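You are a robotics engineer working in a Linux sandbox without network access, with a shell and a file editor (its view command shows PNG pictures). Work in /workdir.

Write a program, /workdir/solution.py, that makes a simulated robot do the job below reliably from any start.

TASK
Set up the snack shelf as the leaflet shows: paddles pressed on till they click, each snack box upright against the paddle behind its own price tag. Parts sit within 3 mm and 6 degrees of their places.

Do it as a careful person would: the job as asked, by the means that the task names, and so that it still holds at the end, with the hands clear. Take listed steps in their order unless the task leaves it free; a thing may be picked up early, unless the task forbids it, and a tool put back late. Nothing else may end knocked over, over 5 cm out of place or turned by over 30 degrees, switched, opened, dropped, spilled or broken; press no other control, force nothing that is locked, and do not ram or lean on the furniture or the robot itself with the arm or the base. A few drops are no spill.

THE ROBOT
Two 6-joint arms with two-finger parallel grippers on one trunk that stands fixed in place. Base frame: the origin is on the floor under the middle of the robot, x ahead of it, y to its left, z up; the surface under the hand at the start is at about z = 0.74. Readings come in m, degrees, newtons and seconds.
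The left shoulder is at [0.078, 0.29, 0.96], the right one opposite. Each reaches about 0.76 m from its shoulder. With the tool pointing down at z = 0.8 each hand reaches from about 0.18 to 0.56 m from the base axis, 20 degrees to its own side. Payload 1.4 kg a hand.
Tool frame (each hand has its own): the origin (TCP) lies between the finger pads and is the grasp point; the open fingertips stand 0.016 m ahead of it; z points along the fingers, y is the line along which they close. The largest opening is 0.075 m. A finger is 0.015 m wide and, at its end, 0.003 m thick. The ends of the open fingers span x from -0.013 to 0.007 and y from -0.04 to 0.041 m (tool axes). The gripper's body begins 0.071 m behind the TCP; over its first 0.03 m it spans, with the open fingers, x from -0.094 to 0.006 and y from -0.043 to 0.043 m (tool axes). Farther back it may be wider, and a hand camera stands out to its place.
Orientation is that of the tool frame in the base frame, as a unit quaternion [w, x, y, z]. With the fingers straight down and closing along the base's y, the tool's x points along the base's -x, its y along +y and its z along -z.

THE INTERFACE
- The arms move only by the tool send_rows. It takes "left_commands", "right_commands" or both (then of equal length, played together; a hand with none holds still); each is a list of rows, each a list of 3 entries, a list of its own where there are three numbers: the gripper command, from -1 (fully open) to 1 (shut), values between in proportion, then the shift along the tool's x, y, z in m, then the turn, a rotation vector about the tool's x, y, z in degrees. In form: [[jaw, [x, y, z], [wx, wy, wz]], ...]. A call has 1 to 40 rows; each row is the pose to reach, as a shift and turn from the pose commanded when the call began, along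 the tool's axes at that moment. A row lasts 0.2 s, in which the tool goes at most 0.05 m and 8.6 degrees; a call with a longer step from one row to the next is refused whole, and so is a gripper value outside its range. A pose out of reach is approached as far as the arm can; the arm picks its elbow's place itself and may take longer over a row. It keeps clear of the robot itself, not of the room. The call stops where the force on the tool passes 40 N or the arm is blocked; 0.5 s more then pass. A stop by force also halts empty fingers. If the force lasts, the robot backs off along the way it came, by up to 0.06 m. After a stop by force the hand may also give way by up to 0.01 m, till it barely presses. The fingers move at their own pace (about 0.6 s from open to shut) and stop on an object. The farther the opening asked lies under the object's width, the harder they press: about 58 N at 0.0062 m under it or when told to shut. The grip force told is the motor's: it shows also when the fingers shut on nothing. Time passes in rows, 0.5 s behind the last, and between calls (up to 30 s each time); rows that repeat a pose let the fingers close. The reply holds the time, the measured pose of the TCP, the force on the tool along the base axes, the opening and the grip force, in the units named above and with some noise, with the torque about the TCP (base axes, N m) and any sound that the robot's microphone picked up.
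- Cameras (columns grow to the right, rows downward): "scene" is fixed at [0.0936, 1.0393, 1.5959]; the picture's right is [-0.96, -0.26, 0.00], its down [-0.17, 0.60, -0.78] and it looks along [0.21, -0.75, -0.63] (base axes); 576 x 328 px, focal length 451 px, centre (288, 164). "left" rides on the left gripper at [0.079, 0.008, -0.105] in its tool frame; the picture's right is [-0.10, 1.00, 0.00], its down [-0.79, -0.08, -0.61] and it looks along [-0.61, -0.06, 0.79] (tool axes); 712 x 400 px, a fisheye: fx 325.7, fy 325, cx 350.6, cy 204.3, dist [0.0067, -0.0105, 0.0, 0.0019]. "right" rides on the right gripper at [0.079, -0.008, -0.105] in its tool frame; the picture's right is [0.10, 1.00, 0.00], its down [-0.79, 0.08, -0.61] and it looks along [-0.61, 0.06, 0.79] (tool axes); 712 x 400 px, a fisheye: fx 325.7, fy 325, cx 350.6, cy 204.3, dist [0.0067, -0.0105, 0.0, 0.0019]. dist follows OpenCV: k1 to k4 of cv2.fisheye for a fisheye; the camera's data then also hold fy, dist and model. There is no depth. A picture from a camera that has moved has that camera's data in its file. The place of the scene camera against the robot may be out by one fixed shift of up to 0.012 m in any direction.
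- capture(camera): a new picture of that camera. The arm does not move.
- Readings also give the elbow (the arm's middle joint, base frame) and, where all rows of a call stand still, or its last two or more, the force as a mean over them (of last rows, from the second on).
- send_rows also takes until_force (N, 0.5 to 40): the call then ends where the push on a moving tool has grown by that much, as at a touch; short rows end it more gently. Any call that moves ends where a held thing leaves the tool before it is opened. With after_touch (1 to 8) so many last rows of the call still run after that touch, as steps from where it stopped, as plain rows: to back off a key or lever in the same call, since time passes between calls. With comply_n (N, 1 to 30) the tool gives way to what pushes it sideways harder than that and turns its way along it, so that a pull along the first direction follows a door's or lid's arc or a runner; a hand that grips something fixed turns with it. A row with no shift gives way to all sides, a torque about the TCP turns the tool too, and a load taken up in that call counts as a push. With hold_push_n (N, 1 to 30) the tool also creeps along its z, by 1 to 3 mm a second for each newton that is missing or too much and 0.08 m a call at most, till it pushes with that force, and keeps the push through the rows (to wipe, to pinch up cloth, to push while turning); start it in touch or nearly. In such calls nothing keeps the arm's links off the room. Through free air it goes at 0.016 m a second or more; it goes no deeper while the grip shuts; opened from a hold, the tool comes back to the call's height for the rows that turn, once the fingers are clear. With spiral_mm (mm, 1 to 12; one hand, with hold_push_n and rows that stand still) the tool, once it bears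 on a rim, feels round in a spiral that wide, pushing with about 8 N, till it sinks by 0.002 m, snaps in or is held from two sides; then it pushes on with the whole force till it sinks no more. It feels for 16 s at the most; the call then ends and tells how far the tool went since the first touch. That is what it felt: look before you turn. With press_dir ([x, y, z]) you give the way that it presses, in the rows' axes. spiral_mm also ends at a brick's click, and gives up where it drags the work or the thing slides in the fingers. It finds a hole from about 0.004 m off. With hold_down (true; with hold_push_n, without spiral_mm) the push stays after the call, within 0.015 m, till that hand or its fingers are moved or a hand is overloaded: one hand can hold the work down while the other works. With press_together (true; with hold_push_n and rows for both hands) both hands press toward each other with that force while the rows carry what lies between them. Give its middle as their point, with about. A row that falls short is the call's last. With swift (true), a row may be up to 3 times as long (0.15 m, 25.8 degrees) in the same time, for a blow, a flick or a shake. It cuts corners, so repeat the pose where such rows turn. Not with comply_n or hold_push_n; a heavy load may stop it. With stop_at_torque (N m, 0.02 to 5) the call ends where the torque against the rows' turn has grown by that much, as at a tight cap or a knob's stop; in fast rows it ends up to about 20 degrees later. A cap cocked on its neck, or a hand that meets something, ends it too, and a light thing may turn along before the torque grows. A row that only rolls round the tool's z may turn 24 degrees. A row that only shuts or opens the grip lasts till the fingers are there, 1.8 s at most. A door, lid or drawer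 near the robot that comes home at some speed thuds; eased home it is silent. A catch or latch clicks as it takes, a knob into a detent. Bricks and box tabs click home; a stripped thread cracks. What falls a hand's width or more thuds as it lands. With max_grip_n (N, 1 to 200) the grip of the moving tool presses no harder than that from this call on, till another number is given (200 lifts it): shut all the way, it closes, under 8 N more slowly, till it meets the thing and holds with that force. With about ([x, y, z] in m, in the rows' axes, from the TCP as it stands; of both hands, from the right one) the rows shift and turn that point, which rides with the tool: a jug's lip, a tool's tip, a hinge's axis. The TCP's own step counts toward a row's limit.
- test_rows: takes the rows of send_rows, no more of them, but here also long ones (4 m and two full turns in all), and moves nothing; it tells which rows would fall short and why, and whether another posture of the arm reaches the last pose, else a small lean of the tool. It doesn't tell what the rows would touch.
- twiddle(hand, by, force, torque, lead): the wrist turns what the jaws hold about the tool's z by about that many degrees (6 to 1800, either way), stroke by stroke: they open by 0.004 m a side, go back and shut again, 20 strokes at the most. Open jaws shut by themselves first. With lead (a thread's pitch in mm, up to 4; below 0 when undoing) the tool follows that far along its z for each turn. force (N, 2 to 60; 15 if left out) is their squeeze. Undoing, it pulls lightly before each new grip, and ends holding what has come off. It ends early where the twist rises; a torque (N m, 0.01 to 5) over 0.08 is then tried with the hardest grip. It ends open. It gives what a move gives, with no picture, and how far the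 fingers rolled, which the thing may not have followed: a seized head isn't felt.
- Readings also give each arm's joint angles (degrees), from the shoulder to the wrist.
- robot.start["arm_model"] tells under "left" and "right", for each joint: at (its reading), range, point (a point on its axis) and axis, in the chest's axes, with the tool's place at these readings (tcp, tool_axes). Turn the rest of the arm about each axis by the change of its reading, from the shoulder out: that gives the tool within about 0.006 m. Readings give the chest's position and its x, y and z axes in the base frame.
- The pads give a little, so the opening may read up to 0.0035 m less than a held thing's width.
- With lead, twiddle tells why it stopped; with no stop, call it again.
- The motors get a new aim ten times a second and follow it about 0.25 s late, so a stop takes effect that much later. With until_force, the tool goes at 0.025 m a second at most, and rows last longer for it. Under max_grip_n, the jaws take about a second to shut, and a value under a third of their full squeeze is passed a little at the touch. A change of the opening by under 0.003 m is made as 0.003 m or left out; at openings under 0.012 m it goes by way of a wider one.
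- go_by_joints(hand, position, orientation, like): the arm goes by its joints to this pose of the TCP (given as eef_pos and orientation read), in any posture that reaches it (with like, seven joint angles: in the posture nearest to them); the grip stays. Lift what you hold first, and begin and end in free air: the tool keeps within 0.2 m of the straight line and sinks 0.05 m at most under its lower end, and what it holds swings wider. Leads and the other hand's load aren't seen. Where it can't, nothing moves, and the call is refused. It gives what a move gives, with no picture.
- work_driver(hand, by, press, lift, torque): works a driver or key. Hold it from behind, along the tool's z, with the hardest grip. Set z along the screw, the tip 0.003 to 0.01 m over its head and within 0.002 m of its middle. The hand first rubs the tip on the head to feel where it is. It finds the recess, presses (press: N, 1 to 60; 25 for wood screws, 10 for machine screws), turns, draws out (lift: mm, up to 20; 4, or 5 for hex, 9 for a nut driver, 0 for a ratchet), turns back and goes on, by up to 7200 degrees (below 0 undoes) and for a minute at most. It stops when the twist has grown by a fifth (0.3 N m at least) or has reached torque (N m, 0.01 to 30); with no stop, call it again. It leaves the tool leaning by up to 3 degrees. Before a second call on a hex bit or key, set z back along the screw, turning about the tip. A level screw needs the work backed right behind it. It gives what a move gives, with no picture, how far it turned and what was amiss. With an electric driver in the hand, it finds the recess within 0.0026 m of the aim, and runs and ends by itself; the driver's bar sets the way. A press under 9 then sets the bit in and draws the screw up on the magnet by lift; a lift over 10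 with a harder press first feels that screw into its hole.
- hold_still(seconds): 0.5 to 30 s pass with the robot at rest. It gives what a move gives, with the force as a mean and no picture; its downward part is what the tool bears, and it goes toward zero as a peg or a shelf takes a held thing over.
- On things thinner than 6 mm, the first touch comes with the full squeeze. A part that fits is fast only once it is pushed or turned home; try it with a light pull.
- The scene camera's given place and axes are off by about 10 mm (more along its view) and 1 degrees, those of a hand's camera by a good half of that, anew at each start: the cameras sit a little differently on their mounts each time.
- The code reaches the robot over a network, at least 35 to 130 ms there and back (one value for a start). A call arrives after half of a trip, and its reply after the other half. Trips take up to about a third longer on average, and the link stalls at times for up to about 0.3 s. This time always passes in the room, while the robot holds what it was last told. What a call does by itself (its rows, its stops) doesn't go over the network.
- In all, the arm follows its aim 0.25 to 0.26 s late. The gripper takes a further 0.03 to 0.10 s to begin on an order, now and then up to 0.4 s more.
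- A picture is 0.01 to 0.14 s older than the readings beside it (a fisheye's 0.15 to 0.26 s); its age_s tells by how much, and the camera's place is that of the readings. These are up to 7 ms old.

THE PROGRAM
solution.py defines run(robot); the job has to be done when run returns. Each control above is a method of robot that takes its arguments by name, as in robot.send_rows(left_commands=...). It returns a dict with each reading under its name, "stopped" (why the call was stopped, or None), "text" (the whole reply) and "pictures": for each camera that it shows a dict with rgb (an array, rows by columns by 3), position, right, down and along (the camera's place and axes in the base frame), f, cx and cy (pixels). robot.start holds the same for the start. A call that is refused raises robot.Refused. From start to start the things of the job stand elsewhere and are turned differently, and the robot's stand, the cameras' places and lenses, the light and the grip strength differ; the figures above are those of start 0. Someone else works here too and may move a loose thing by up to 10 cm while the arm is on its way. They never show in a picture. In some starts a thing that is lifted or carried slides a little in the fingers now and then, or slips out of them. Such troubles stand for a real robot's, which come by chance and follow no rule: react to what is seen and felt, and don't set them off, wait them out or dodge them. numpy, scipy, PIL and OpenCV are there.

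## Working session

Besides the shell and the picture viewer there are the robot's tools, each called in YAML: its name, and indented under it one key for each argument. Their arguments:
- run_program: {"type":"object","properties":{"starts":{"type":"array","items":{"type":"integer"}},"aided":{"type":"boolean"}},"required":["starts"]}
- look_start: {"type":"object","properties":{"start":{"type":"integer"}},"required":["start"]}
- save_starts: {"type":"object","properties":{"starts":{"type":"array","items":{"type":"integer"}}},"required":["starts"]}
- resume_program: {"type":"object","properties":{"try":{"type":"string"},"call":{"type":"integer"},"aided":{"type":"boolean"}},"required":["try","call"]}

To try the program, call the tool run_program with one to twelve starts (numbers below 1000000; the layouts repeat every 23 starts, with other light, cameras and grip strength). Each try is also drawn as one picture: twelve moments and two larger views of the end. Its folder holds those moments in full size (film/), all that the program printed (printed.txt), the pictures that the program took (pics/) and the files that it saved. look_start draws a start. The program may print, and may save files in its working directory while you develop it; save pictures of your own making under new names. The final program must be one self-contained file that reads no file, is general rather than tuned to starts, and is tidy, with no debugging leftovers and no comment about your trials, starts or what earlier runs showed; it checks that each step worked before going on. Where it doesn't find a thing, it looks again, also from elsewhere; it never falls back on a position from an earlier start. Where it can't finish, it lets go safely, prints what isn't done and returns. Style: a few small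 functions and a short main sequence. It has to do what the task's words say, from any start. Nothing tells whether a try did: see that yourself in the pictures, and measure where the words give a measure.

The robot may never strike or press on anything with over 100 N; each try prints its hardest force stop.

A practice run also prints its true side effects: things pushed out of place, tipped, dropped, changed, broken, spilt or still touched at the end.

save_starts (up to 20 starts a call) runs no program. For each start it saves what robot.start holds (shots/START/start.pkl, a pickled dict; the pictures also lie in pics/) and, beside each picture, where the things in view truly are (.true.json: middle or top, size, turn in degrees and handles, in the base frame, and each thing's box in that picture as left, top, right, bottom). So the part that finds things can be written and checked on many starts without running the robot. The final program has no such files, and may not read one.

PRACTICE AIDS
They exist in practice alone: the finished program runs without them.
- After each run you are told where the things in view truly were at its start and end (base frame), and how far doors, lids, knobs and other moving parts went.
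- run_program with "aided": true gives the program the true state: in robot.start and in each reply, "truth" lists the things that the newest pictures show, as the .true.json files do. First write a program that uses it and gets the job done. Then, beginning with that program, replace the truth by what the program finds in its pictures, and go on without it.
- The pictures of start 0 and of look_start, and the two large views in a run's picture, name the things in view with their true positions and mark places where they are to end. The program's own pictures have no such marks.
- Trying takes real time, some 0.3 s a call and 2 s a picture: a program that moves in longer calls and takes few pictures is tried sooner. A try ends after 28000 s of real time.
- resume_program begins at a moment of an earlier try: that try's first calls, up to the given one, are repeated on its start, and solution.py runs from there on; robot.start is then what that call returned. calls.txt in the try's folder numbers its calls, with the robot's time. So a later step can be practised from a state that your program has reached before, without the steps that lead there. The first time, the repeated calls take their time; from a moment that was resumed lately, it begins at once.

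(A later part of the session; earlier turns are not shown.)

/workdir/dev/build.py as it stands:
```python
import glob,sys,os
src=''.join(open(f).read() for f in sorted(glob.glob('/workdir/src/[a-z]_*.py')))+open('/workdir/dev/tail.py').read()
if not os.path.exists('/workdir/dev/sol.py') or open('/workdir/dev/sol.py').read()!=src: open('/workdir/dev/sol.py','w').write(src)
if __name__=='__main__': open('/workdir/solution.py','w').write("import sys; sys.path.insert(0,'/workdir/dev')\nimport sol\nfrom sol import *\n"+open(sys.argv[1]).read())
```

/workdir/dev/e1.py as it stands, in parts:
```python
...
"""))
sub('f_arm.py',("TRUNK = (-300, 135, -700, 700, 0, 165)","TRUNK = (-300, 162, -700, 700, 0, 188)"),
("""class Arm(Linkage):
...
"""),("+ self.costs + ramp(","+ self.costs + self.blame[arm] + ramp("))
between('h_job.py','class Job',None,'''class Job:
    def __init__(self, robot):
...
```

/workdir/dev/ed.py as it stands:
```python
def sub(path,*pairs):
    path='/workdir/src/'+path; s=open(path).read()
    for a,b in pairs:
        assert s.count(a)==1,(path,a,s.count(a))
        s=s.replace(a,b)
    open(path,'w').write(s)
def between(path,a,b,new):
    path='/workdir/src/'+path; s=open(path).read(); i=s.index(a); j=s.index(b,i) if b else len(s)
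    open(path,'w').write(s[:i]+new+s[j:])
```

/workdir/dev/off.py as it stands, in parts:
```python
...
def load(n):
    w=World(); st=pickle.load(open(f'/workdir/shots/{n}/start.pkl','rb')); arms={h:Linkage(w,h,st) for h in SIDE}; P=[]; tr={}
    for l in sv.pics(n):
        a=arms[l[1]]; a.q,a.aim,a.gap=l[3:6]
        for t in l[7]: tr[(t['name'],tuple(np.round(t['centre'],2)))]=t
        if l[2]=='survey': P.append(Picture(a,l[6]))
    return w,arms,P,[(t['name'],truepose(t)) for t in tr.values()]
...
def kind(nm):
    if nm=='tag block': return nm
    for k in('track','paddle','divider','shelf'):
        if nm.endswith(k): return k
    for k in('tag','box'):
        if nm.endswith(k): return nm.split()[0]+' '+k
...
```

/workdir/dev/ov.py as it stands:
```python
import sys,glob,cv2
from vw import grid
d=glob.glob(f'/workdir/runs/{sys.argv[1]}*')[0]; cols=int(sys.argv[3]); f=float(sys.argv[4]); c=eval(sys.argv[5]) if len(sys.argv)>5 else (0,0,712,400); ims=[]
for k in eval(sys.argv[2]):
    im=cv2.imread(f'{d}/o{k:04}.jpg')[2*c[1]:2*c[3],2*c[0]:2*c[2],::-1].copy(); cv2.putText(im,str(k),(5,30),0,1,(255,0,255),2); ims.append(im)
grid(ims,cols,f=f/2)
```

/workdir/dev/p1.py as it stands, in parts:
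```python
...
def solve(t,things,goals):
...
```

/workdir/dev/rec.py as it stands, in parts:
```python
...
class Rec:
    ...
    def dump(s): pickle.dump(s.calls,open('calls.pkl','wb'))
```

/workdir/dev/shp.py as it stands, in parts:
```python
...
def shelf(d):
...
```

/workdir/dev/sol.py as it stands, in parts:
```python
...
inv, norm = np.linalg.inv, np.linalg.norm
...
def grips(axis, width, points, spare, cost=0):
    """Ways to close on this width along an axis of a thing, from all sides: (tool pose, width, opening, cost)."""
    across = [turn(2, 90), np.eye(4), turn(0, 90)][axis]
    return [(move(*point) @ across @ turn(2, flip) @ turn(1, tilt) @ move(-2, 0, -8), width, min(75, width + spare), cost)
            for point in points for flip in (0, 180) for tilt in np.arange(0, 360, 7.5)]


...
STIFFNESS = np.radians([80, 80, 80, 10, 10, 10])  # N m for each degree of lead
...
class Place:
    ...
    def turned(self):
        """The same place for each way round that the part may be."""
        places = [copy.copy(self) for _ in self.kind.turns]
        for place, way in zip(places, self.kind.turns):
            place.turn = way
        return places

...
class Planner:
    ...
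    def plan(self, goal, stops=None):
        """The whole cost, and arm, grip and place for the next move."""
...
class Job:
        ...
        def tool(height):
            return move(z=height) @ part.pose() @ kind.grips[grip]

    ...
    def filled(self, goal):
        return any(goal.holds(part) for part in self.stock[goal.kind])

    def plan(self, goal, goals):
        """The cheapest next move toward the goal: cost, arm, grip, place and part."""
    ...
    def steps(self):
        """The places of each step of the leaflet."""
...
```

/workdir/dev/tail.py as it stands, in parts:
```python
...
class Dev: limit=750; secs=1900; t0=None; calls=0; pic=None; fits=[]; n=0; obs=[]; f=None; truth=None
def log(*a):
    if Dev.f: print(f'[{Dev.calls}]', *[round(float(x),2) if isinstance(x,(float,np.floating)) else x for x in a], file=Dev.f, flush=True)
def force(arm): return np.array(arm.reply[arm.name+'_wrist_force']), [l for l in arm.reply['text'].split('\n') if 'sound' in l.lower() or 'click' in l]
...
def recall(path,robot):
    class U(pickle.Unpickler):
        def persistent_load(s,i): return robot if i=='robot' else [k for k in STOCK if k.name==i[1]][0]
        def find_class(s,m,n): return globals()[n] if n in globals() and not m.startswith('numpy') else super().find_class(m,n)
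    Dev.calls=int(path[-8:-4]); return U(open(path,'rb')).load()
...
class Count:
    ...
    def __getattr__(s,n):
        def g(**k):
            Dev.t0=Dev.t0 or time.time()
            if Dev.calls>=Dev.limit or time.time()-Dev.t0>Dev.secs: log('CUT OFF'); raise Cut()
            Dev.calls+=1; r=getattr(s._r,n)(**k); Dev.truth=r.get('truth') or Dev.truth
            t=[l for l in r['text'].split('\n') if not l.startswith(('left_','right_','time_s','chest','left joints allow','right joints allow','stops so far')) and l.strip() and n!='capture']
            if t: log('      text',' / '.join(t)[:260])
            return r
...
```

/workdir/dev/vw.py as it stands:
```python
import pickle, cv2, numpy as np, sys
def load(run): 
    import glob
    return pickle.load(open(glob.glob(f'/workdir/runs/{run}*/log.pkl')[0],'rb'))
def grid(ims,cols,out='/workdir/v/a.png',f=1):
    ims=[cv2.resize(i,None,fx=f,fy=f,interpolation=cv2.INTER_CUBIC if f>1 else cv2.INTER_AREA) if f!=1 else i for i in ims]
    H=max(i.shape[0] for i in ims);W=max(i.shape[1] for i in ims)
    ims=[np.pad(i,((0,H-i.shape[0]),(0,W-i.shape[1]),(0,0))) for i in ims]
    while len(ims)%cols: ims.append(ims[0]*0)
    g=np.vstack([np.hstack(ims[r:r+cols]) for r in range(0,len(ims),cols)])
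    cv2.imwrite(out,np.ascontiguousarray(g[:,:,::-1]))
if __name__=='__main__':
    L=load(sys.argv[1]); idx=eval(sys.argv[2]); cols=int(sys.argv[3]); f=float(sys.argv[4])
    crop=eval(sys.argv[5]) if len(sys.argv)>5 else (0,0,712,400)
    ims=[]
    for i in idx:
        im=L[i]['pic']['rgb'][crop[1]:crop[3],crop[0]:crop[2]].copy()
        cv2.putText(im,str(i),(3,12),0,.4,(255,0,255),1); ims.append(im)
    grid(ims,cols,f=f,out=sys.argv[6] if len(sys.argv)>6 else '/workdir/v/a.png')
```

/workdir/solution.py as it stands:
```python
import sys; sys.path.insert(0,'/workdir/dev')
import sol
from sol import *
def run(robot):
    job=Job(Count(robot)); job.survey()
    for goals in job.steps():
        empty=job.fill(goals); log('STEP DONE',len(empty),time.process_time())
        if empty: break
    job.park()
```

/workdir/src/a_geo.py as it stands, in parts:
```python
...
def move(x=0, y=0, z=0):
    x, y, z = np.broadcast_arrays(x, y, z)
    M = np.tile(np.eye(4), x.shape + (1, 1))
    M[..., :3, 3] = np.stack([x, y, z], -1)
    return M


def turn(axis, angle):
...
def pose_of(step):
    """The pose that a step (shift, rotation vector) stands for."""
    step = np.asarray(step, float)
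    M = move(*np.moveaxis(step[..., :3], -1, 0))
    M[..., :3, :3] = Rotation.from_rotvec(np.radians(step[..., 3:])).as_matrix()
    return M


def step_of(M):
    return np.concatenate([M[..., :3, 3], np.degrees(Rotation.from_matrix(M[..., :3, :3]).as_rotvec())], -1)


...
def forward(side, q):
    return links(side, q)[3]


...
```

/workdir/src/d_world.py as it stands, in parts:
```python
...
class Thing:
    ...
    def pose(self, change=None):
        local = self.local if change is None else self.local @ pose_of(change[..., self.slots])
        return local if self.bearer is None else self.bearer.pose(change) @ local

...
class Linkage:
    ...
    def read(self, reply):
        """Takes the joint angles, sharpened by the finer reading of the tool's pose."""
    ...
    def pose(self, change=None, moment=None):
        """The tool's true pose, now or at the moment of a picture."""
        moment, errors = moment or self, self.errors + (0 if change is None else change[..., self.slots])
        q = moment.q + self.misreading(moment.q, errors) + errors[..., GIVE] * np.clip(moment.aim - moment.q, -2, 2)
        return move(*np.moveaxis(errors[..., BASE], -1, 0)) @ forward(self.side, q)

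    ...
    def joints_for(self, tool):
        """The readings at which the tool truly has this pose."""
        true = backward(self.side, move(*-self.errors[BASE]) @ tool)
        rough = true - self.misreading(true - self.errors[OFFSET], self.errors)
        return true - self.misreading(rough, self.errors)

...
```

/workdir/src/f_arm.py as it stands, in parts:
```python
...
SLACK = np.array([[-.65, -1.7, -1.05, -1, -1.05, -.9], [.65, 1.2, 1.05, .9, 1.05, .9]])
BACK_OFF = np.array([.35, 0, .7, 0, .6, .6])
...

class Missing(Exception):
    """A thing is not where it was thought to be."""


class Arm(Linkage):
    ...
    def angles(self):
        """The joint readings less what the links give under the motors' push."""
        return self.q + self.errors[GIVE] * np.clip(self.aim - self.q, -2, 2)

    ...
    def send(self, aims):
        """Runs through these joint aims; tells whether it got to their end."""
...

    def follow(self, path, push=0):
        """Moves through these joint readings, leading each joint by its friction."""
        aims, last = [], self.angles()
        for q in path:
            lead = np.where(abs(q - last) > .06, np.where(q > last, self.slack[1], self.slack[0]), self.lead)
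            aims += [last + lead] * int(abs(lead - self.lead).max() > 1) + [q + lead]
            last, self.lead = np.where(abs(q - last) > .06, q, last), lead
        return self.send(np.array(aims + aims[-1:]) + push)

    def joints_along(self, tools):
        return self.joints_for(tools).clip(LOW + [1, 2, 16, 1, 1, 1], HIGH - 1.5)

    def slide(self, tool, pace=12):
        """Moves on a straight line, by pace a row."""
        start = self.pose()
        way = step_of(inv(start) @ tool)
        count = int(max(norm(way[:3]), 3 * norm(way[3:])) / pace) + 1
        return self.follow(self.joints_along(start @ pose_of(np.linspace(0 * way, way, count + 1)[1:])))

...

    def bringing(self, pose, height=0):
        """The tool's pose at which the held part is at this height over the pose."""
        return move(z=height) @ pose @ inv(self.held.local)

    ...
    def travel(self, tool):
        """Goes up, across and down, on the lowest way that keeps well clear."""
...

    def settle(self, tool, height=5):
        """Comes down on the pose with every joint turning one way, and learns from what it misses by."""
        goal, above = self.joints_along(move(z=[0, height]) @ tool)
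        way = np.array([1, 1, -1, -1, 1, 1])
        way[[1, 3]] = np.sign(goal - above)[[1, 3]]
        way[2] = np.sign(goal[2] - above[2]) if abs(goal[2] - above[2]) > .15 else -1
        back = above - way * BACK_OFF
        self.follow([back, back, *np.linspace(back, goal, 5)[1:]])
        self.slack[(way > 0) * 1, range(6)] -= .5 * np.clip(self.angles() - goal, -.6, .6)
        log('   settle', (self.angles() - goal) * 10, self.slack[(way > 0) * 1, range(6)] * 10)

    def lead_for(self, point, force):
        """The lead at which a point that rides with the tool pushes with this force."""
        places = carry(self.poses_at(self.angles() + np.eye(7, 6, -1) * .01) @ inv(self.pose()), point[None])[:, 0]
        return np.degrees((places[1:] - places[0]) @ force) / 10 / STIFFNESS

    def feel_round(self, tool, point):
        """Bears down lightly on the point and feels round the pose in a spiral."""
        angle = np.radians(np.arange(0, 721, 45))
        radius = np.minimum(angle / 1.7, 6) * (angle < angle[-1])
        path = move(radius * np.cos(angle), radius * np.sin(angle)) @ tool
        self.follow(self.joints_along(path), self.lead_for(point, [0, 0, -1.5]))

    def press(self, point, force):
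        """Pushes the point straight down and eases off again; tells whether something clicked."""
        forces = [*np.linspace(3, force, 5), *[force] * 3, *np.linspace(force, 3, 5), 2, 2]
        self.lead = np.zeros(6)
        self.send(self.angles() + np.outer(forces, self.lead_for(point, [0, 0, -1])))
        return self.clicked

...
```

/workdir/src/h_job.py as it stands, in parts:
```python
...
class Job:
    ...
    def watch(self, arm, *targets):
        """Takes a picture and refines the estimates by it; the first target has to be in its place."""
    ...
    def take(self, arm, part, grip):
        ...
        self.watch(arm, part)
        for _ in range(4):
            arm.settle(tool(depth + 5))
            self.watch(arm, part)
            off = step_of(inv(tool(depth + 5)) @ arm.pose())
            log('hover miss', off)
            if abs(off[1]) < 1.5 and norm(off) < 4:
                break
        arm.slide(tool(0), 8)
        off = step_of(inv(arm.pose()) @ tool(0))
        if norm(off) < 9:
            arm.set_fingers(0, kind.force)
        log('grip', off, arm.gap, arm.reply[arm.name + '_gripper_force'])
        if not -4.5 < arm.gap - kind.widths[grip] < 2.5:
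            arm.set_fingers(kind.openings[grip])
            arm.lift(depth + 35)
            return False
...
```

```bash
cd /workdir; sed -n '214,224p' runs/021_start0/calls.txt | cut -c1-400; tail -30 runs/021_start0/printed.txt | cut -c1-400; ls runs/021_start0/film; ls runs/021_start0/pics | wc -l; ls runs/021_start0/pics | sed -n '150,190p' | tr '\n' ' '; cat shots/0/pics/000_scene.true.json | head -c 3000
```

```text
214 394.3 s send_rows
215 397.1 s send_rows
216 397.2 s capture
217 402.7 s send_rows
218 403.5 s go_by_joints
219 403.6 s capture
220 406.7 s send_rows
221 406.8 s capture
222 411.1 s send_rows
223 414.8 s send_rows
224 414.9 s capture
00_0s.png
01_36s.png
02_111s.png
03_166s.png
04_238s.png
05_388s.png
06_542s.png
07_828s.png
08_966s.png
09_1130s.png
10_1390s.png
11_1561s.png
1054
107_left.png 1080_right.json 1080_right.png 1083_right.json 1083_right.png 1085_right.json 1085_right.png 1087_right.json 1087_right.png 1089_right.json 1089_right.png 1091_right.json 1091_right.png 1093_right.json 1093_right.png 1096_left.json 1096_left.png 1098_left.json 1098_left.png 109_left.json 109_left.png 1100_left.json 1100_left.png 1102_left.json 1102_left.png 1104_left.json 1104_left.png 1106_left.json 1106_left.png 1108_left.json 1108_left.png 1110_left.json 1110_left.png 1112_left.json 1112_left.png 1114_left.json 1114_left.png 1117_right.json 1117_right.png 1119_right.json 1119_right.png {"time_s": 0.0, "things": [{"name": "spare snack shelf", "centre": [0.463, 0.004, 0.775], "size": [0.274, 0.188, 0.07], "yaw": -90.0, "tilt": 0, "foot_top_z": [0.74, 0.81], "box": [211, 104, 299, 185]}, {"name": "lane divider", "centre": [0.496, -0.168, 0.775], "size": [0.003, 0.168, 0.062], "yaw": -85.0, "tilt": 0, "foot_top_z": [0.744, 0.806], "box": [239, 100, 277, 114]},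 {"name": "lane divider", "centre": [0.5, -0.212, 0.775], "size": [0.003, 0.168, 0.062], "yaw": -85.0, "tilt": 0, "foot_top_z": [0.744, 0.806], "box": [242, 93, 258, 101]}, {"name": "pusher track", "centre": [0.387, 0.244, 0.755], "size": [0.042, 0.16, 0.03], "yaw": 104.0, "tilt": 0, "foot_top_z": [0.74, 0.77], "box": [228, 199, 289, 216]}, {"name": "yellow price tag", "centre": [0.313, -0.238, 0.761], "size": [0.05, 0.004, 0.034], "yaw": -106.0, "tilt": 0, "foot_top_z": [0.744, 0.778], "box": [318, 102, 326, 115]}, {"name": "yellow oat bites box", "centre": [0.336, 0.411, 0.787], "size": [0.066, 0.036, 0.095], "yaw": -74.0, "tilt": 0, "foot_top_z": [0.74, 0.835], "box": [248, 226, 267, 275]}, {"name": "pusher track", "centre": [0.246, 0.07, 0.755], "size": [0.042, 0.16, 0.03], "yaw": 154.0, "tilt": 0, "foot_top_z": [0.74, 0.77], "box": [301, 156, 346, 194]}, {"name": "red price tag", "centre": [0.244, -0.218, 0.761], "size": [0.05, 0.004, 0.034], "yaw": -106.0, "tilt": 0, "foot_top_z": [0.744, 0.778], "box": [338, 108, 346, 122]}, {"name": "red raisins box", "centre": [0.465, 0.372, 0.787], "size": [0.066, 0.036, 0.095], "yaw": -108.0, "tilt": 0, "foot_top_z": [0.74, 0.835], "box": [194, 203, 227, 252]}, {"name": "pusher track", "centre": [0.606, 0.259, 0.755], "size": [0.042, 0.16, 0.03], "yaw": 48.0, "tilt": 0, "foot_top_z": [0.74, 0.77], "box": [161, 177, 199, 220]}, {"name": "green price tag", "centre": [0.279, -0.228, 0.761], "size": [0.05, 0.004, 0.034], "yaw": -106.0, "tilt": 0, "foot_top_z": [0.744, 0.778], "box": [328, 105, 336, 118]}, {"name": "green apple chips box", "centre": [0.404, -0.392, 0.787], "size": [0.066, 0.036, 0.095], "yaw": -63.0, "tilt": 0, "foot_top_z": [0.74, 0.835], "box": [299, 61, 313, 94]}, {"name": "pusher paddle", "centre": [0.675, -0.221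, 0.753], "size": [0.054, 0.026, 0.075], "yaw": 33.0, "tilt": 90, "foot_top_z": [0.74, 0.766], "box": [211, 97, 230, 110]}, {"name": "pusher paddle", "centre": [0.589, -0.316, 0.777], "size": [0.054, 0.026, 0.075], "yaw": -72.0, "tilt": 0, "foot_top_z": [0.74, 0.815], "box": [248, 71, 255, 94]}, {"name": "pusher paddle", "centre": [0.409, -0.291, 0.777], "size": [0.054, 0.026, 0.075], "yaw": -98.0, "tilt": 0, "foot_top_z": [0.74, 0.815]}, {"name": "tag block", "centre": [0.279, -0.228, 0.747], "size": [0.068, 0.096, 0.014], "yaw": -106.0, "tilt": 0, "foot_top_z": [0.74, 0.754], "box": [314, 107, 349, 127]}]}
```

View /workdir/runs/021_start0/film.png

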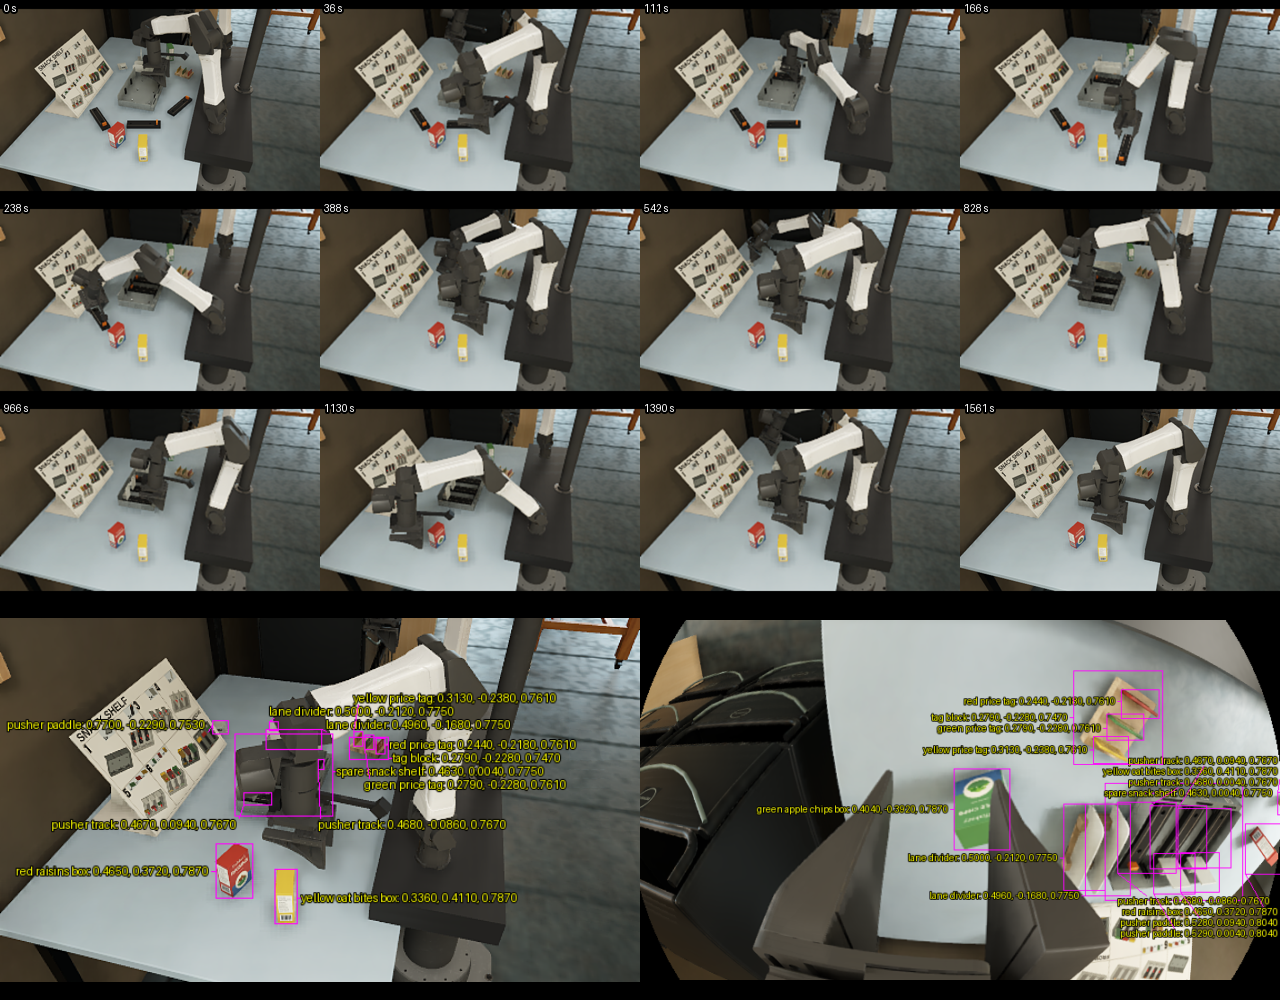

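```bash
cd /workdir; cat runs/021_start0/printed.txt | head; ls runs/021_start0/o02[0-4]*; cd dev; python3 ov.py 021_start0 "[216,219,221,245]" 2 1; cd ..; ./lg 021_start0 214 222 "XXX"; ./lg 021_start0 296 322 "STOCK|ERR"; cat runs/021_start0/pics/219_right.json
```

```text
runs/021_start0/o0202.jpg
runs/021_start0/o0204.jpg
runs/021_start0/o0206.jpg
runs/021_start0/o0210.jpg
runs/021_start0/o0216.jpg
runs/021_start0/o0219.jpg
runs/021_start0/o0221.jpg
runs/021_start0/o0245.jpg
[216] fit shelf 0.85 n209 s3.1
[216] fit track 0.77 n62 s1.8
[216] fit paddle 1.00 n87 s1.5
[216] released [-0. -0.5 0.2 0.1 -0.1 0.1]
[216] CHECKPOINT
[216] PLAN paddle 30.4 right 24 to [ 578.8 -247.5 13. ]
[217] text stopped in row 11 (right hand): the force on the tool passed its limit at 43 N (the readings are from after the stop); the commanded pose is now the measured one
[219] fit shelf 0.54 n93 s4.2
[219] fit divider 0.28 n58 s3.3
[219] fit paddle 0.75 n103 s4.0
[220] settle [ 1.6 22.3 7.3 -6.8 3.2 1.9] [ 7.6 7. 3.2 -2.9 9.2 9.7]
[221] fit shelf 0.00 n0 s0.0
[221] fit divider 0.30 n33 s1.4
[221] fit paddle 0.18 n112 s2.5
[221] MISSING paddle
[221] LOOK AGAIN [ 642.2 -195.3]
[301] CHECKPOINT
[301] PLAN paddle 30.7 right 24 to [ 512.5 -381.2 13. ]
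[303] fit shelf 0.00 n0 s0.0
[303] fit divider 0.00 n0 s0.0
[303] fit paddle 0.83 n106 s4.4
[304] text stopped in row 9 (right hand): the force on the tool passed its limit at 40 N (the readings are from after the stop); the commanded pose is now the measured one
[305] settle [ -1.6 -37.3 58.3 -96.1 -9.5 -8.9] [ 8.5 10. -13.5 0.1 12.2 12.7]
[306] fit shelf 0.00 n0 s0.0
[306] fit divider 0.00 n0 s0.0
[306] fit paddle 0.77 n86 s5.9
[306] hover miss [29. 6.5 6.1 0.3 -0.6 -0.5]
[307] text stopped in row 6 (right hand): the force on the tool passed its limit at 40 N (the readings are from after the stop); the commanded pose is now the measured one
[308] settle [ -2. -41.2 57.1 -126.6 -11.3 -19.5] [ 9.4 13. -16.5 3.1 15.2 15.7]
[309] fit shelf 0.00 n0 s0.0
[309] fit divider 0.00 n0 s0.0
[309] fit paddle 0.82 n86 s3.5
[309] hover miss [30.4 6. 8.1 -0.4 -1.3 -1.9]
[310] text stopped in row 5 (right hand): the force on the tool passed its limit at 40 N (the readings are from after the stop); the commanded pose is now the measured one
[311] settle [ -2.2 -49.1 55.1 -107.3 -2.5 -5.7] [ 10.5 16. -19.5 6.1 16.5 18.5]
[312] fit shelf 0.00 n0 s0.0
[312] fit divider 0.00 n0 s0.0
[312] fit paddle 0.82 n86 s6.6
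[312] hover miss [32.8 6.8 3.5 -0.2 0.1 -0.3]
[313] text stopped in row 4 (right hand): the force on the tool passed its limit at 40 N (the readings are from after the stop); the commanded pose is now the measured one
[314] settle [ -4.8 -31.4 50.8 -102.7 -16.2 -16. ] [ 12.9 19. -22.5 9.1 19.5 21.5]
[315] fit shelf 0.00 n0 s0.0
[315] fit divider 0.00 n0 s0.0
[315] fit paddle 0.58 n84 s6.0
[315] hover miss [33.4 5.6 8.4 -2.1 0.5 -2.3]
[316] text stopped in row 5 (right hand): the force on the tool passed its limit at 40 N (the readings are from after the stop); the commanded pose is now the measured one
[317] grip [-10.9 -8. -0.5 0.7 0.9 1.4] 43.9 0.3
[319] text stopped in row 8 (right hand): the force on the tool passed its limit at 40 N (the readings are from after the stop); the commanded pose is now the measured one
[320] CHECKPOINT
[320] LOOK AGAIN None
{"position": [0.3755, 0.1017, 0.8535], "right": [-0.0709, 0.9974, -0.0123], "down": [0.1902, 0.0256, 0.9814], "along": [0.9792, 0.0672, -0.1916], "f": 325.7, "cx": 350.6, "cy": 204.3, "fy": 325.0, "dist": [0.0067, -0.0105, 0.0, 0.0019], "model": "fisheye", "age_s": 0.158}
```

View /workdir/v/a.png

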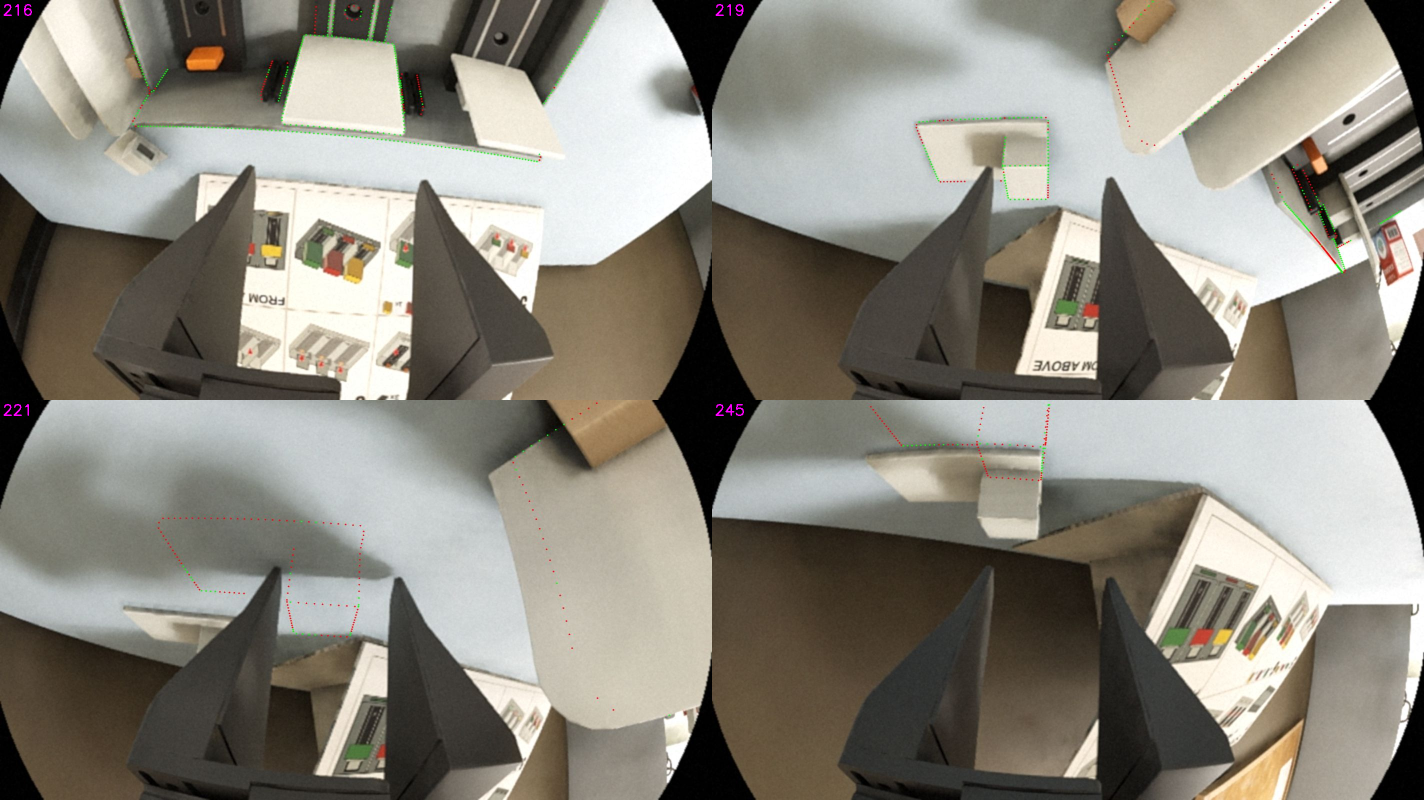

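```bash
cd /workdir/dev; cat > k4.py <<'EOF'
from off import *
class R:
    start=None; Refused=Exception
def jac(side,q):
    M=forward(side,q); D=forward(side,q+np.eye(6)*.01)
    J=np.zeros((6,6))
    for i in range(6):
        J[:3,i]=(D[i,:3,3]-M[:3,3])/1000/np.radians(.01); J[3:,i]=Rotation.from_matrix(D[i,:3,:3]@M[:3,:3].T).as_rotvec()/np.radians(.01)
    return J
for c in ('0216','0301'):
    job,=recall(f'/workdir/runs/021_start0/c{c}.pkl',R())
    goals=job.steps()[1]; goal=[g for g in goals if not job.filled(g)][0]
    cost,arm,grip,place,part=job.plan(goal,goals); tool=part.pose()@part.kind.grips[grip]
    print(c,cost,arm.q,'tilt',np.degrees(np.arccos(-tool[2,2])))
    for h in 60,30,0:
        q=arm.joints_for(move(z=h)@tool); 
        tau=np.array([0,1.2,-1.05,0,0,0])*STIFFNESS
        print(h,q,np.linalg.solve(jac(-1,q).T,tau)[:3])
EOF
OMP_NUM_THREADS=1 python3 k4.py; python3 - <<'EOF'
import json,glob
for n in (218,219,220,221,302,303,305,306):
    for f in glob.glob(f'/workdir/runs/021_start0/pics/{n}_*.json'): print(f[-16:],json.load(open(f))['position'])
EOF
```

```text
0216 30.422460511738436 [ 35.9  60.3  34.9  62.8 102.4  33.9] tilt 29.97561788610365
60 [  8.2  64.9  41.3  40.6  79.1 -20.9] [36.8  4.6  4.2]
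30 [  8.2  66.2  45.6  35.   79.1 -20.9] [32.2  4.   1.3]
0 [  8.2  68.5  48.   30.3  79.1 -20.9] [30.   3.8 -0.9]
0301 30.74303180122293 [-21.7  21.2  83.1  55.7  87.  -14.6] tilt 52.491289863285324
60 [  3.9  73.3  35.9  16.1  70.5 -15.8] [46.2  2.5  1.4]
30 [  3.9  75.6  38.1  11.6  70.5 -15.8] [42.   2.3 -1.5]
0 [  3.9  78.9  38.4   8.1  70.5 -15.8] [41.4  2.3 -4. ]
s/219_right.json [0.3755, 0.1017, 0.8535]
cs/302_left.json [0.205, 0.2923, 1.047]
cs/306_left.json [0.3283, 0.0652, 1.0268]
```

```bash
cd /workdir; ./lg 021_start1 44 215 "CHECKP|fit |STOCK|ERR|text heard" | cut -c1-120 | head -150
```

```text
[44] PLAN track 11.2 left 42 to [527.9 -29.3 12.7]
[48] settle [ 1.2 -1.9 3.7 -3. 2. -2.3] [ 5.9 12.9 8.7 -8.5 9.5 10.2]
[49] hover miss [-0.8 0.4 -0. -0.3 -0.3 0.2]
[51] grip [-0.5 -0.2 0.3 -0.3 -0.2 0.5] 41.2 51.2
[53] PLAN track 9.8 left False to [528.3 -29.5 12.7]
[56] settle [ 0.1 -1.2 0. 2.9 0.8 3. ] [ 5.9 13.6 8.6 -9.9 9.1 8.7]
[57] above [ 0.3 -0.1 15.3 0.1 -0.1 0.3] [ 0.7 15.5]
[58] sink 5.52 [ 3.2 -1.4 8.8 -0. -0.5 -0.1] 9.07
[59] felt [-0.1 0.6 1.2 -0.4 -0.2 0.1] 1.87
[60] seen [-0.3 0.1 0.2 -0.3 -0.1 -0.1] [0.4 0.7]
[64] released [-0.3 -0.2 -0.3 0.1 -0.1 -0.1]
[64] PLAN track 10.5 left 42 to [524.3 150.8 12.2]
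[67] settle [-1.4 4.6 4.3 -6.1 -0.3 -0. ] [ 6.5 11.3 6.5 -6.9 9.3 8.7]
[68] hover miss [-0. 0.2 2.8 -0.1 -0. 0.2]
[70] grip [ 1.6 2.8 -1.1 -0.7 -0.2 -0. ] 41.2 51.3
[72] PLAN track 15.1 left False to [280. 40. 0.]
[75] settle [ 2.2 -1.8 3.7 -2.5 -0.8 2.9] [ 5.4 12.1 4.7 -5.7 9.7 7.2]
[76] above [ 1.7 0.3 5.9 0. -0. 0.1] [1.8 5.9]
[77] sink -4 [ 3.2 1.5 2. -0.1 -0.3 -0.8] 2.19
[78] seen [ 3.1 1.2 2.1 -0. -0.3 -0.7] [4.3 2.2]
[82] released [ 3.3 1.3 0. 0. -0. -0.8]
[82] PLAN track 7.5 left 42 to [524.8 150.9 12.2]
[85] settle [-1.2 -2.9 1. -1.3 -0.1 -0.9] [ 6. 13.6 4.2 -5. 9.7 7.7]
[86] hover miss [ 0.5 0.9 -1.2 -0.3 -0.1 -0.1]
[88] grip [ 0.3 -0.2 0.8 0.1 -0.1 0. ] 41.2 51.0
[90] PLAN track 11.3 left False to [524.6 150.6 12.3]
[93] settle [-1.3 -0.3 -4.6 3. 0.5 -0.5] [ 6.7 13.8 6.5 -6.5 9.5 7.9]
[94] above [-0.7 1.6 16.1 0.3 0. 0. ] [ 1.9 16.5]
[95] settle [ 1.3 -0.7 5.7 -3. 3.4 0.3] [ 6. 14.1 3.7 -5.1 7.8 7.7]
[95] above [-0.4 -1.5 12.2 -0.1 0.4 -0.1] [ 1.6 12.4]
[96] settle [-1.1 4.6 -9.9 5.5 -2.2 -1.2] [ 6.6 11.8 6.7 -7.8 8.9 8.4]
[96] above [ 0.2 1.2 14.4 -0.1 -0.2 -0. ] [ 1.3 14.6]
[97] sink 4.62 [ 1.3 -0.4 5.6 0.2 0.4 -0.3] 6.02
[98] sink -3.98 [-0. 0.3 0.4 0. -0.2 0.3] 0.49
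[99] seen [-0.2 0.7 0.4 0.1 -0.2 0.3] [1.1 0.5]
[103] released [-0.2 0.4 0. -0.1 -0. 0.3]
[103] PLAN track 10.2 left 42 to [526.5 60.5 12.5]
[106] settle [ 1.5 -2.4 -2.3 2.7 2.7 -0.7] [ 5.8 13. 7.8 -9.2 7.5 8.7]
[107] hover miss [-3.4 -1.8 -2.7 -0.1 -0.3 0.4]
[108] settle [ 1.5 -0.9 -2.8 0.1 1.8 -1.2] [ 5. 13.5 9.2 -9.3 6.6 9.3]
[109] hover miss [-2.3 0.3 -1.9 -0.3 -0.2 0.2]
[111] grip [-0.8 -0.8 2.8 -0.3 0.1 0.4] 41.2 50.9
[113] PLAN track 3.4 left False to [526.5 60.5 12.5]
[116] settle [ 1.3 2.5 3. 0.6 -1. 0.1] [ 4.4 12.2 7.7 -9.6 7.1 9.3]
[117] above [-0.1 -1.9 10.9 -0.3 -0. -0.1] [ 1.9 11.4]
[118] settle [-0.7 0. -1.5 3.2 -1.9 2. ] [ 4.8 12.2 8.5 -11.2 8.1 8.3]
[118] above [-0.2 -0.6 14.4 -0.2 -0.1 0.2] [ 0.8 14.8]
[119] sink 4.79 [ 0.7 -0.1 5.9 0.1 -0.1 -0.4] 6.08
[120] sink -3.92 [ 0.4 0.4 0.7 0.2 -0. -0.3] 1.02
[121] seen [ 0.4 0.2 0. 0.2 -0. -0.2] [0.8 0.4]
[125] released [ 0.3 0. 0. 0.1 0. -0.2]
[125] STEP DONE 0 35.97
[125] PLAN paddle 7.4 right 54 to [586.1 152.4 26.2]
[129] settle [ 2.2 -3.2 -1. 5. 4.6 -0.7] [ 5.4 13.6 -10. -12.5 8.2 9.3]
[130] hover miss [-5.2 -1.1 0.2 0.5 -0.1 -0.3]
[131] settle [-1.9 -0.7 -5.5 5.9 -5.1 -0.1] [ 6.3 13.9 -7.2 -15.4 10.8 9.4]
[132] hover miss [-3.1 -0.9 -0.6 -0.3 -0.2 0. ]
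[134] grip [ 2.2 -1.5 -0.7 -0.2 -0.1 -0. ] 53.1 51.0
[136] PLAN paddle 5.2 right False to [586.1 152.4 26.2]
[139] settle [ 1.9 -7.5 12.3 -9.6 -2.2 -2.6] [ 5.4 16.9 7.5 -12.4 11.9 10.7]
[140] above [-2.1 0.6 24.9 0.3 0.5 0.2] [ 2.3 25.1]
[141] settle [ 0.1 -3.6 5.4 -4.1 -4.4 -1.2] [ 5.3 18.7 4.8 -10.3 14.1 11.3]
[141] above [-1.6 -0.5 23. -0. 0.2 0.4] [ 1.8 23.1]
[142] settle [-0.4 -0. 2.3 1.2 -0.9 0.2] [ 5.5 18.7 3.7 -10.9 14.5 11.2]
[142] above [ 1. -0.9 20. -0.3 -0.2 0. ] [ 1.3 20.1]
[143] sink 10.15 [-0.6 -0.6 11.5 -0.1 0.3 -0.1] 11.7
[144] sink 1.7 [-0. -0.1 2.3 0.4 -0.1 -0.4] 2.42
[145] seen [-0.2 0.2 2.1 0.5 0.2 0.8] [0.6 2.3]
[151] released [-0.4 -0. 0.2 -0.1 0.2 -0.1]
[151] PLAN paddle 3.8 right 54 to [587.4 61.8 25.8]
[154] settle [-1.4 7.2 -4.4 0.4 1.8 1.2] [ 6.2 15.7 5.9 -11.1 13.6 10.6]
[155] hover miss [-0.5 -0.7 2.9 0.3 0.1 0.4]
[157] grip [-4.3 -2. -1.5 0.3 -0.9 0.4] 53.1 51.2
[159] PLAN paddle 3.1 right False to [587.4 61.6 25.8]
[162] settle [-1.4 -1.6 4.7 -4.3 -2.8 0.4] [ 6.9 16.5 3.5 -9. 15. 10.4]
[163] above [ 1.3 -0.1 21.7 1.3 0.1 -1. ] [ 1.5 22.1]
[164] sink 12.05 [ 0.6 -1.8 8.9 -0.4 0.1 0.1] 9.03
[165] sink -0.97 [ 0.1 -1. 2.6 0.1 -0.5 0.1] 2.78
[166] seen [ 0.9 0.1 2.4 0.7 -0.5 0.2] [1. 2.7]
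[174] released [0. 1.2 0.4 0.5 0.3 1.4]
[174] PLAN paddle 2.9 right 54 to [588.2 -28. 25.7]
[177] settle [-1.3 3.1 -4.6 -0.3 2.2 0.9] [ 7.6 14.9 5.8 -8.8 13.9 9.9]
[178] hover miss [-2.4 -3.2 0.9 0.5 -0.2 0.4]
[179] settle [ 3.2 0.7 -3.6 2.1 6.8 -0.1] [ 6. 14.6 7.6 -9.9 10.9 10. ]
[180] hover miss [-1.9 -0.1 0.1 0.6 -0. -0.2]
[182] grip [-1.9 0.3 -1.5 -0.2 -0.2 -0.3] 52.9 50.7
[184] PLAN paddle 2.3 right False to [588.1 -28. 25.7]
[187] settle [-0.7 3.2 -0.3 0.4 -0.8 2.1] [ 6.3 13. 7.8 -10.1 11.3 8.9]
[188] above [ 0.3 0.3 19.8 0.8 0.1 -0.3] [ 0.7 20. ]
[189] sink 9.96 [-0.6 0.7 15.4 0.4 0.5 -0. ] 15.61
[190] felt [ 2.3 -0. 9.6 -0.2 0.2 -0.1] 9.74
[191] sink -0.26 [-0.7 0.1 2.6 0.3 0.3 0.1] 2.79
[192] seen [-0.5 0.8 2.6 0.5 0.1 -0.2] [1.1 2.7]
[199] released [-0.1 0.7 0.2 0.3 -0. 0.1]
[199] STEP DONE 0 44.54
[199] PLAN divider 4.0 right 3 to [524.4 105.7 12.2]
[202] settle [ 1.9 3.5 -2.9 0.7 0.7 1.6] [ 5.4 11.2 9.2 -10.5 10.9 8.1]
[203] hover miss [-0.8 1. 1.2 0. -0.1 0.1]
[205] grip [-2.9 -0.4 0.8 0.2 -0.2 0.4] 2.1 51.2
[207] PLAN divider 3.0 right False to [524.8 105. 12.2]
[210] settle [ 1. -11.5 11.4 -7.2 -0.8 -2.2] [ 4.9 -14. 6.2 -7.5 11.3 9.2]
[211] above [ 7.7 -10.3 57. -1.7 -0.6 1. ] [14.4 59.3]
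[212] settle [ 3.3 -4.6 -5.4 -19.6 13.8 0.4] [ 3.2 13.5 8.9 -4.5 8.3 9. ]
[212] above [ 7.7 -8.8 56.2 -2.9 -1.4 -0.5] [11.8 60.3]
[213] settle [ 2. -4.5 -8.4 -13.7 15.1 0.6] [ 2.2 15.8 11.9 -1.5 5.3 8.7]
[213] above [ 5.2 -9. 56.7 -2.7 -1.1 -0.7] [10.6 60.6]
[214] sink 50.63 [ 4.2 -8.9 57.1 -2.2 -1.2 -0.7] 60.22
[215] felt [-8.4 6.7 45.2 2.3 1.3 0.4] 42.28
```

```bash
cd /workdir/dev; cat > /tmp/e.py <<'EOF'
from ed import *
between('f_arm.py','    def follow(self','    def joints_along','''    def follow(self, path):
        """Moves through these joint readings, leading each joint by its friction."""
        aims, last = [], self.angles()
        for q in stairs([last, *path]):
            moving = abs(q - last) > .06
            lead = np.where(moving, np.where(q > last, self.slack[1], self.slack[0]), self.lead)
            if min(q[2], last[2]) < STRETCHED and lead[1] * lead[2] < 0:
                lead[1:3] *= moving[1:3]
            aims += [last + lead] * int(abs(lead - self.lead).max() > 1) + [q + lead]
            last, self.lead = np.where(moving, q, last), lead
        return self.send(aims + aims[-1:])

''')
between('f_arm.py','    def slide(self','    def bringing','''    def slide(self, tools, pace=12):
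        """Moves on straight lines through these poses, by pace a row."""
        path = [self.pose()]
        for tool in tools:
            way = step_of(inv(path[-1]) @ tool)
            count = int(max(norm(way[:3]), norm(way[3:])) / pace) + 1
            path += list(path[-1] @ pose_of(np.linspace(0 * way, way, count + 1)[1:]))
        return self.follow(self.joints_along(np.array(path[1:])))

    def lift(self, height, pace=12):
        return self.slide([move(z=height) @ self.pose()], pace)

''')
between('f_arm.py','    def settle(self','    def lead_for','''    def settle(self, tool, height=5):
        """Comes down on the pose with every joint turning one way, and learns from what it misses by."""
        goal, above = self.joints_along(move(z=[0, height]) @ tool)
        way = np.where(abs(goal - above) > [9, 0, .15, 0, 9, 9], np.sign(goal - above), [1, 1, -1, -1, 1, 1])
        way[2] = way[1] if goal[2] < STRETCHED else way[2]
        back = np.where(way * (goal - above) > 0, above, goal) - way * BACK_OFF
        self.follow([back, back, *np.linspace(back, goal, 5)[1:]])
        miss = self.angles() - goal
        if abs(miss).max() < 1.5:
            self.slack[(way > 0) * 1, range(6)] -= .5 * miss.clip(-.6, .6)
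            self.slack = self.slack.clip(SLACK - .6, SLACK + .6)
        log('   settle', miss * 10, self.slack[(way > 0) * 1, range(6)] * 10)

''')
between('f_arm.py','    def feel_round','    def press','')
sub('f_arm.py',('''

class Missing(''','''STRETCHED = 52


def stairs(path):
    """With the elbow nearly straight, the friction of shoulder and elbow turning against each other reads as
    a force great enough to stop the arm. There they take turns, the one that raises the hand first."""
    for start, end in zip(path, path[1:]):
        if min(start[2], end[2]) < STRETCHED and (end - start)[1] * (end - start)[2] < -.004:
            points, waiting = np.linspace(start, end, int(abs(end - start)[2] / 10) + 2), 1 if end[1] > start[1] else 2
            for before, after in zip(points, points[1:]):
                if min(before[2], after[2]) < STRETCHED:
                    yield from [np.where(np.arange(6) == waiting, before, after), after]
                else:
                    yield after
        else:
            yield end


class Missing('''))
sub('h_job.py',('arm.slide(tool(0), 8)','arm.slide([tool(0)], 8)'))
EOF
python3 /tmp/e.py; python3 - <<'EOF'
s=open('/workdir/dev/tail.py').read()
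s=s.replace("            t=[l for l in r['text']","            pickle.dump((Dev.calls,n,{a:b for a,b in r.items() if a not in('pictures','text','truth')},{a:b for a,b in k.items()}),open('calls.pkl','ab'))\n            t=[l for l in r['text']")
open('/workdir/dev/tail.py','w').write(s)
EOF
cat > x7.py <<'EOF'
def run(robot):
    job,=recall('/workdir/runs/021_start1/c0207.pkl',Count(robot)); Dev.limit=330; Dev.secs=700
    try:
        goals=job.steps()[2]; arm=[a for a in job.arms if a.held][0]; part=arm.held
        place=min((p for p in goals[1].turned()),key=lambda p: job.plan(goals[1],goals)[3].turn[0,0]!=p.turn[0,0])
        def at(x,h,y=-4.5): return arm.bringing(place.pose(move(x,y)),h)
        def say(t): log(t,step_of(inv(place.local)@inv(job.shelf.pose())@part.pose()@inv(place.turn)),np.array(job.miss(part,place.pose())[1]),force(arm)[0])
        arm.travel(at(0,75)); job.watch(arm,job.shelf)
        for x in 0,1.5,-1.5,3,-3,.7,-.7,2.2,-2.2,0:
            arm.settle(at(x,43)); job.watch(arm,job.shelf); arm.settle(at(x,43)); say(f'ABOVE {x}')
            arm.slide([at(x,28)],2.5); say('  a')
            if job.miss(part,place.pose())[1]<34.5:
                arm.slide([at(x,12)],2.5); say('  b')
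            job.watch(arm,job.shelf); say('  seen')
            arm.slide([at(x,46)],6)
    except Cut: pass
EOF
python3 build.py x7.py; python3 -c "import sol"
```

```text
Traceback (most recent call last):
  File "/tmp/e.py", line 1, in <module>
    from ed import *
ModuleNotFoundError: No module named 'ed'
```

resume_program:
  try: "021_start1"
  call: 207

```text
start 1: the program crashed; ended at 376 s after 5 calls; force stops 0; side effects: snack divider1 is still touched; snack divider1 does not stay where it was left; picture: runs/022_start1/film.png
truly, at the start (base frame, m): spare snack shelf middle [0.52, 0.057, 0.775], turned -89.0 degrees; lane divider middle [0.485, -0.143, 0.775], turned -76.0 degrees; lane divider middle [0.495, -0.186, 0.775], turned -76.0 degrees; pusher track middle [0.312, 0.31, 0.755], turned 159.0 degrees; yellow price tag middle [0.401, -0.265, 0.761], turned -74.0 degrees; yellow oat bites box middle [0.447, 0.505, 0.787], turned -98.0 degrees; pusher track middle [0.54, 0.285, 0.755], turned -105.0 degrees; red price tag middle [0.332, -0.285, 0.761], turned -74.0 degrees; red raisins box middle [0.554, 0.52, 0.787], turned 153.0 degrees; pusher track middle [0.597, 0.404, 0.755], turned -104.0 degrees; green price tag middle [0.366, -0.275, 0.761], turned -74.0 degrees; green apple chips box middle [0.331, -0.382, 0.787], turned -155.0 degrees; pusher paddle middle [0.67, -0.322, 0.777], turned -59.0 degrees; pusher paddle middle [0.467, -0.309, 0.777], turned -102.0 degrees; pusher paddle middle [0.533, -0.304, 0.777], turned -85.0 degrees; tag block middle [0.366, -0.275, 0.747], turned -74.0 degrees
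truly, at the end (base frame, m): spare snack shelf middle [0.52, 0.057, 0.775], turned -89.0 degrees; lane divider middle [0.52, 0.012, 0.826], turned -89.0 degrees; lane divider middle [0.496, -0.186, 0.775], turned -76.0 degrees; pusher track middle [0.524, 0.147, 0.767], turned -90.0 degrees; yellow price tag middle [0.401, -0.265, 0.761], turned -74.0 degrees; yellow oat bites box middle [0.447, 0.505, 0.787], turned -98.0 degrees; pusher track middle [0.525, -0.033, 0.767], turned -89.0 degrees; red price tag middle [0.332, -0.285, 0.761], turned -74.0 degrees; red raisins box middle [0.554, 0.52, 0.787], turned 153.0 degrees; pusher track middle [0.525, 0.056, 0.767], turned -90.0 degrees; green price tag middle [0.366, -0.275, 0.761], turned -74.0 degrees; green apple chips box middle [0.331, -0.382, 0.787], turned -155.0 degrees; pusher paddle middle [0.585, 0.147, 0.804], turned -90.0 degrees; pusher paddle middle [0.586, 0.056, 0.804], turned -89.0 degrees; pusher paddle middle [0.586, -0.033, 0.804], turned -89.0 degrees; divider rack middle [0.49, -0.164, 0.75], turned 14.0 degrees
Traceback (most recent call last):
  File "solution.py", line 14, in run
    arm.slide([at(x,28)],2.5); say('  a')
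    ~~~~~~~~~^^^^^^^^^^^^^^^^
  File "/workdir/dev/sol.py", line 927, in slide
    return self.follow(self.joints_along(start @ pose_of(np.linspace(0 * way, way, count + 1)[1:])))
                                                 ~~~~~~~^^^^^^^^^^^^^^^^^^^^^^^^^^^^^^^^^^^^^^^^^^
  File "/workdir/dev/sol.py", line 41, in pose_of
    M[..., :3, :3] = Rotation.from_rotvec(np.radians(step[..., 3:])).as_matrix()
                     ~~~~~~~~~~~~~~~~~~~~^^^^^^^^^^^^^^^^^^^^^^^^^^^
  File "scipy/spatial/transform/_rotation.pyx", line 1280, in scipy.spatial.transform._rotation.Rotation.from_rotvec
ValueError: Expected `rot_vec` to have shape (3,) or (N, 3), got (7, 1, 3)
```

```bash
cd /workdir/dev; PYTHONPATH=. python3 /tmp/e.py && python3 build.py x7.py && python3 -c "import sol" && grep -n "def slide" sol.py
```

```text
941:    def slide(self, tools, pace=12):
```

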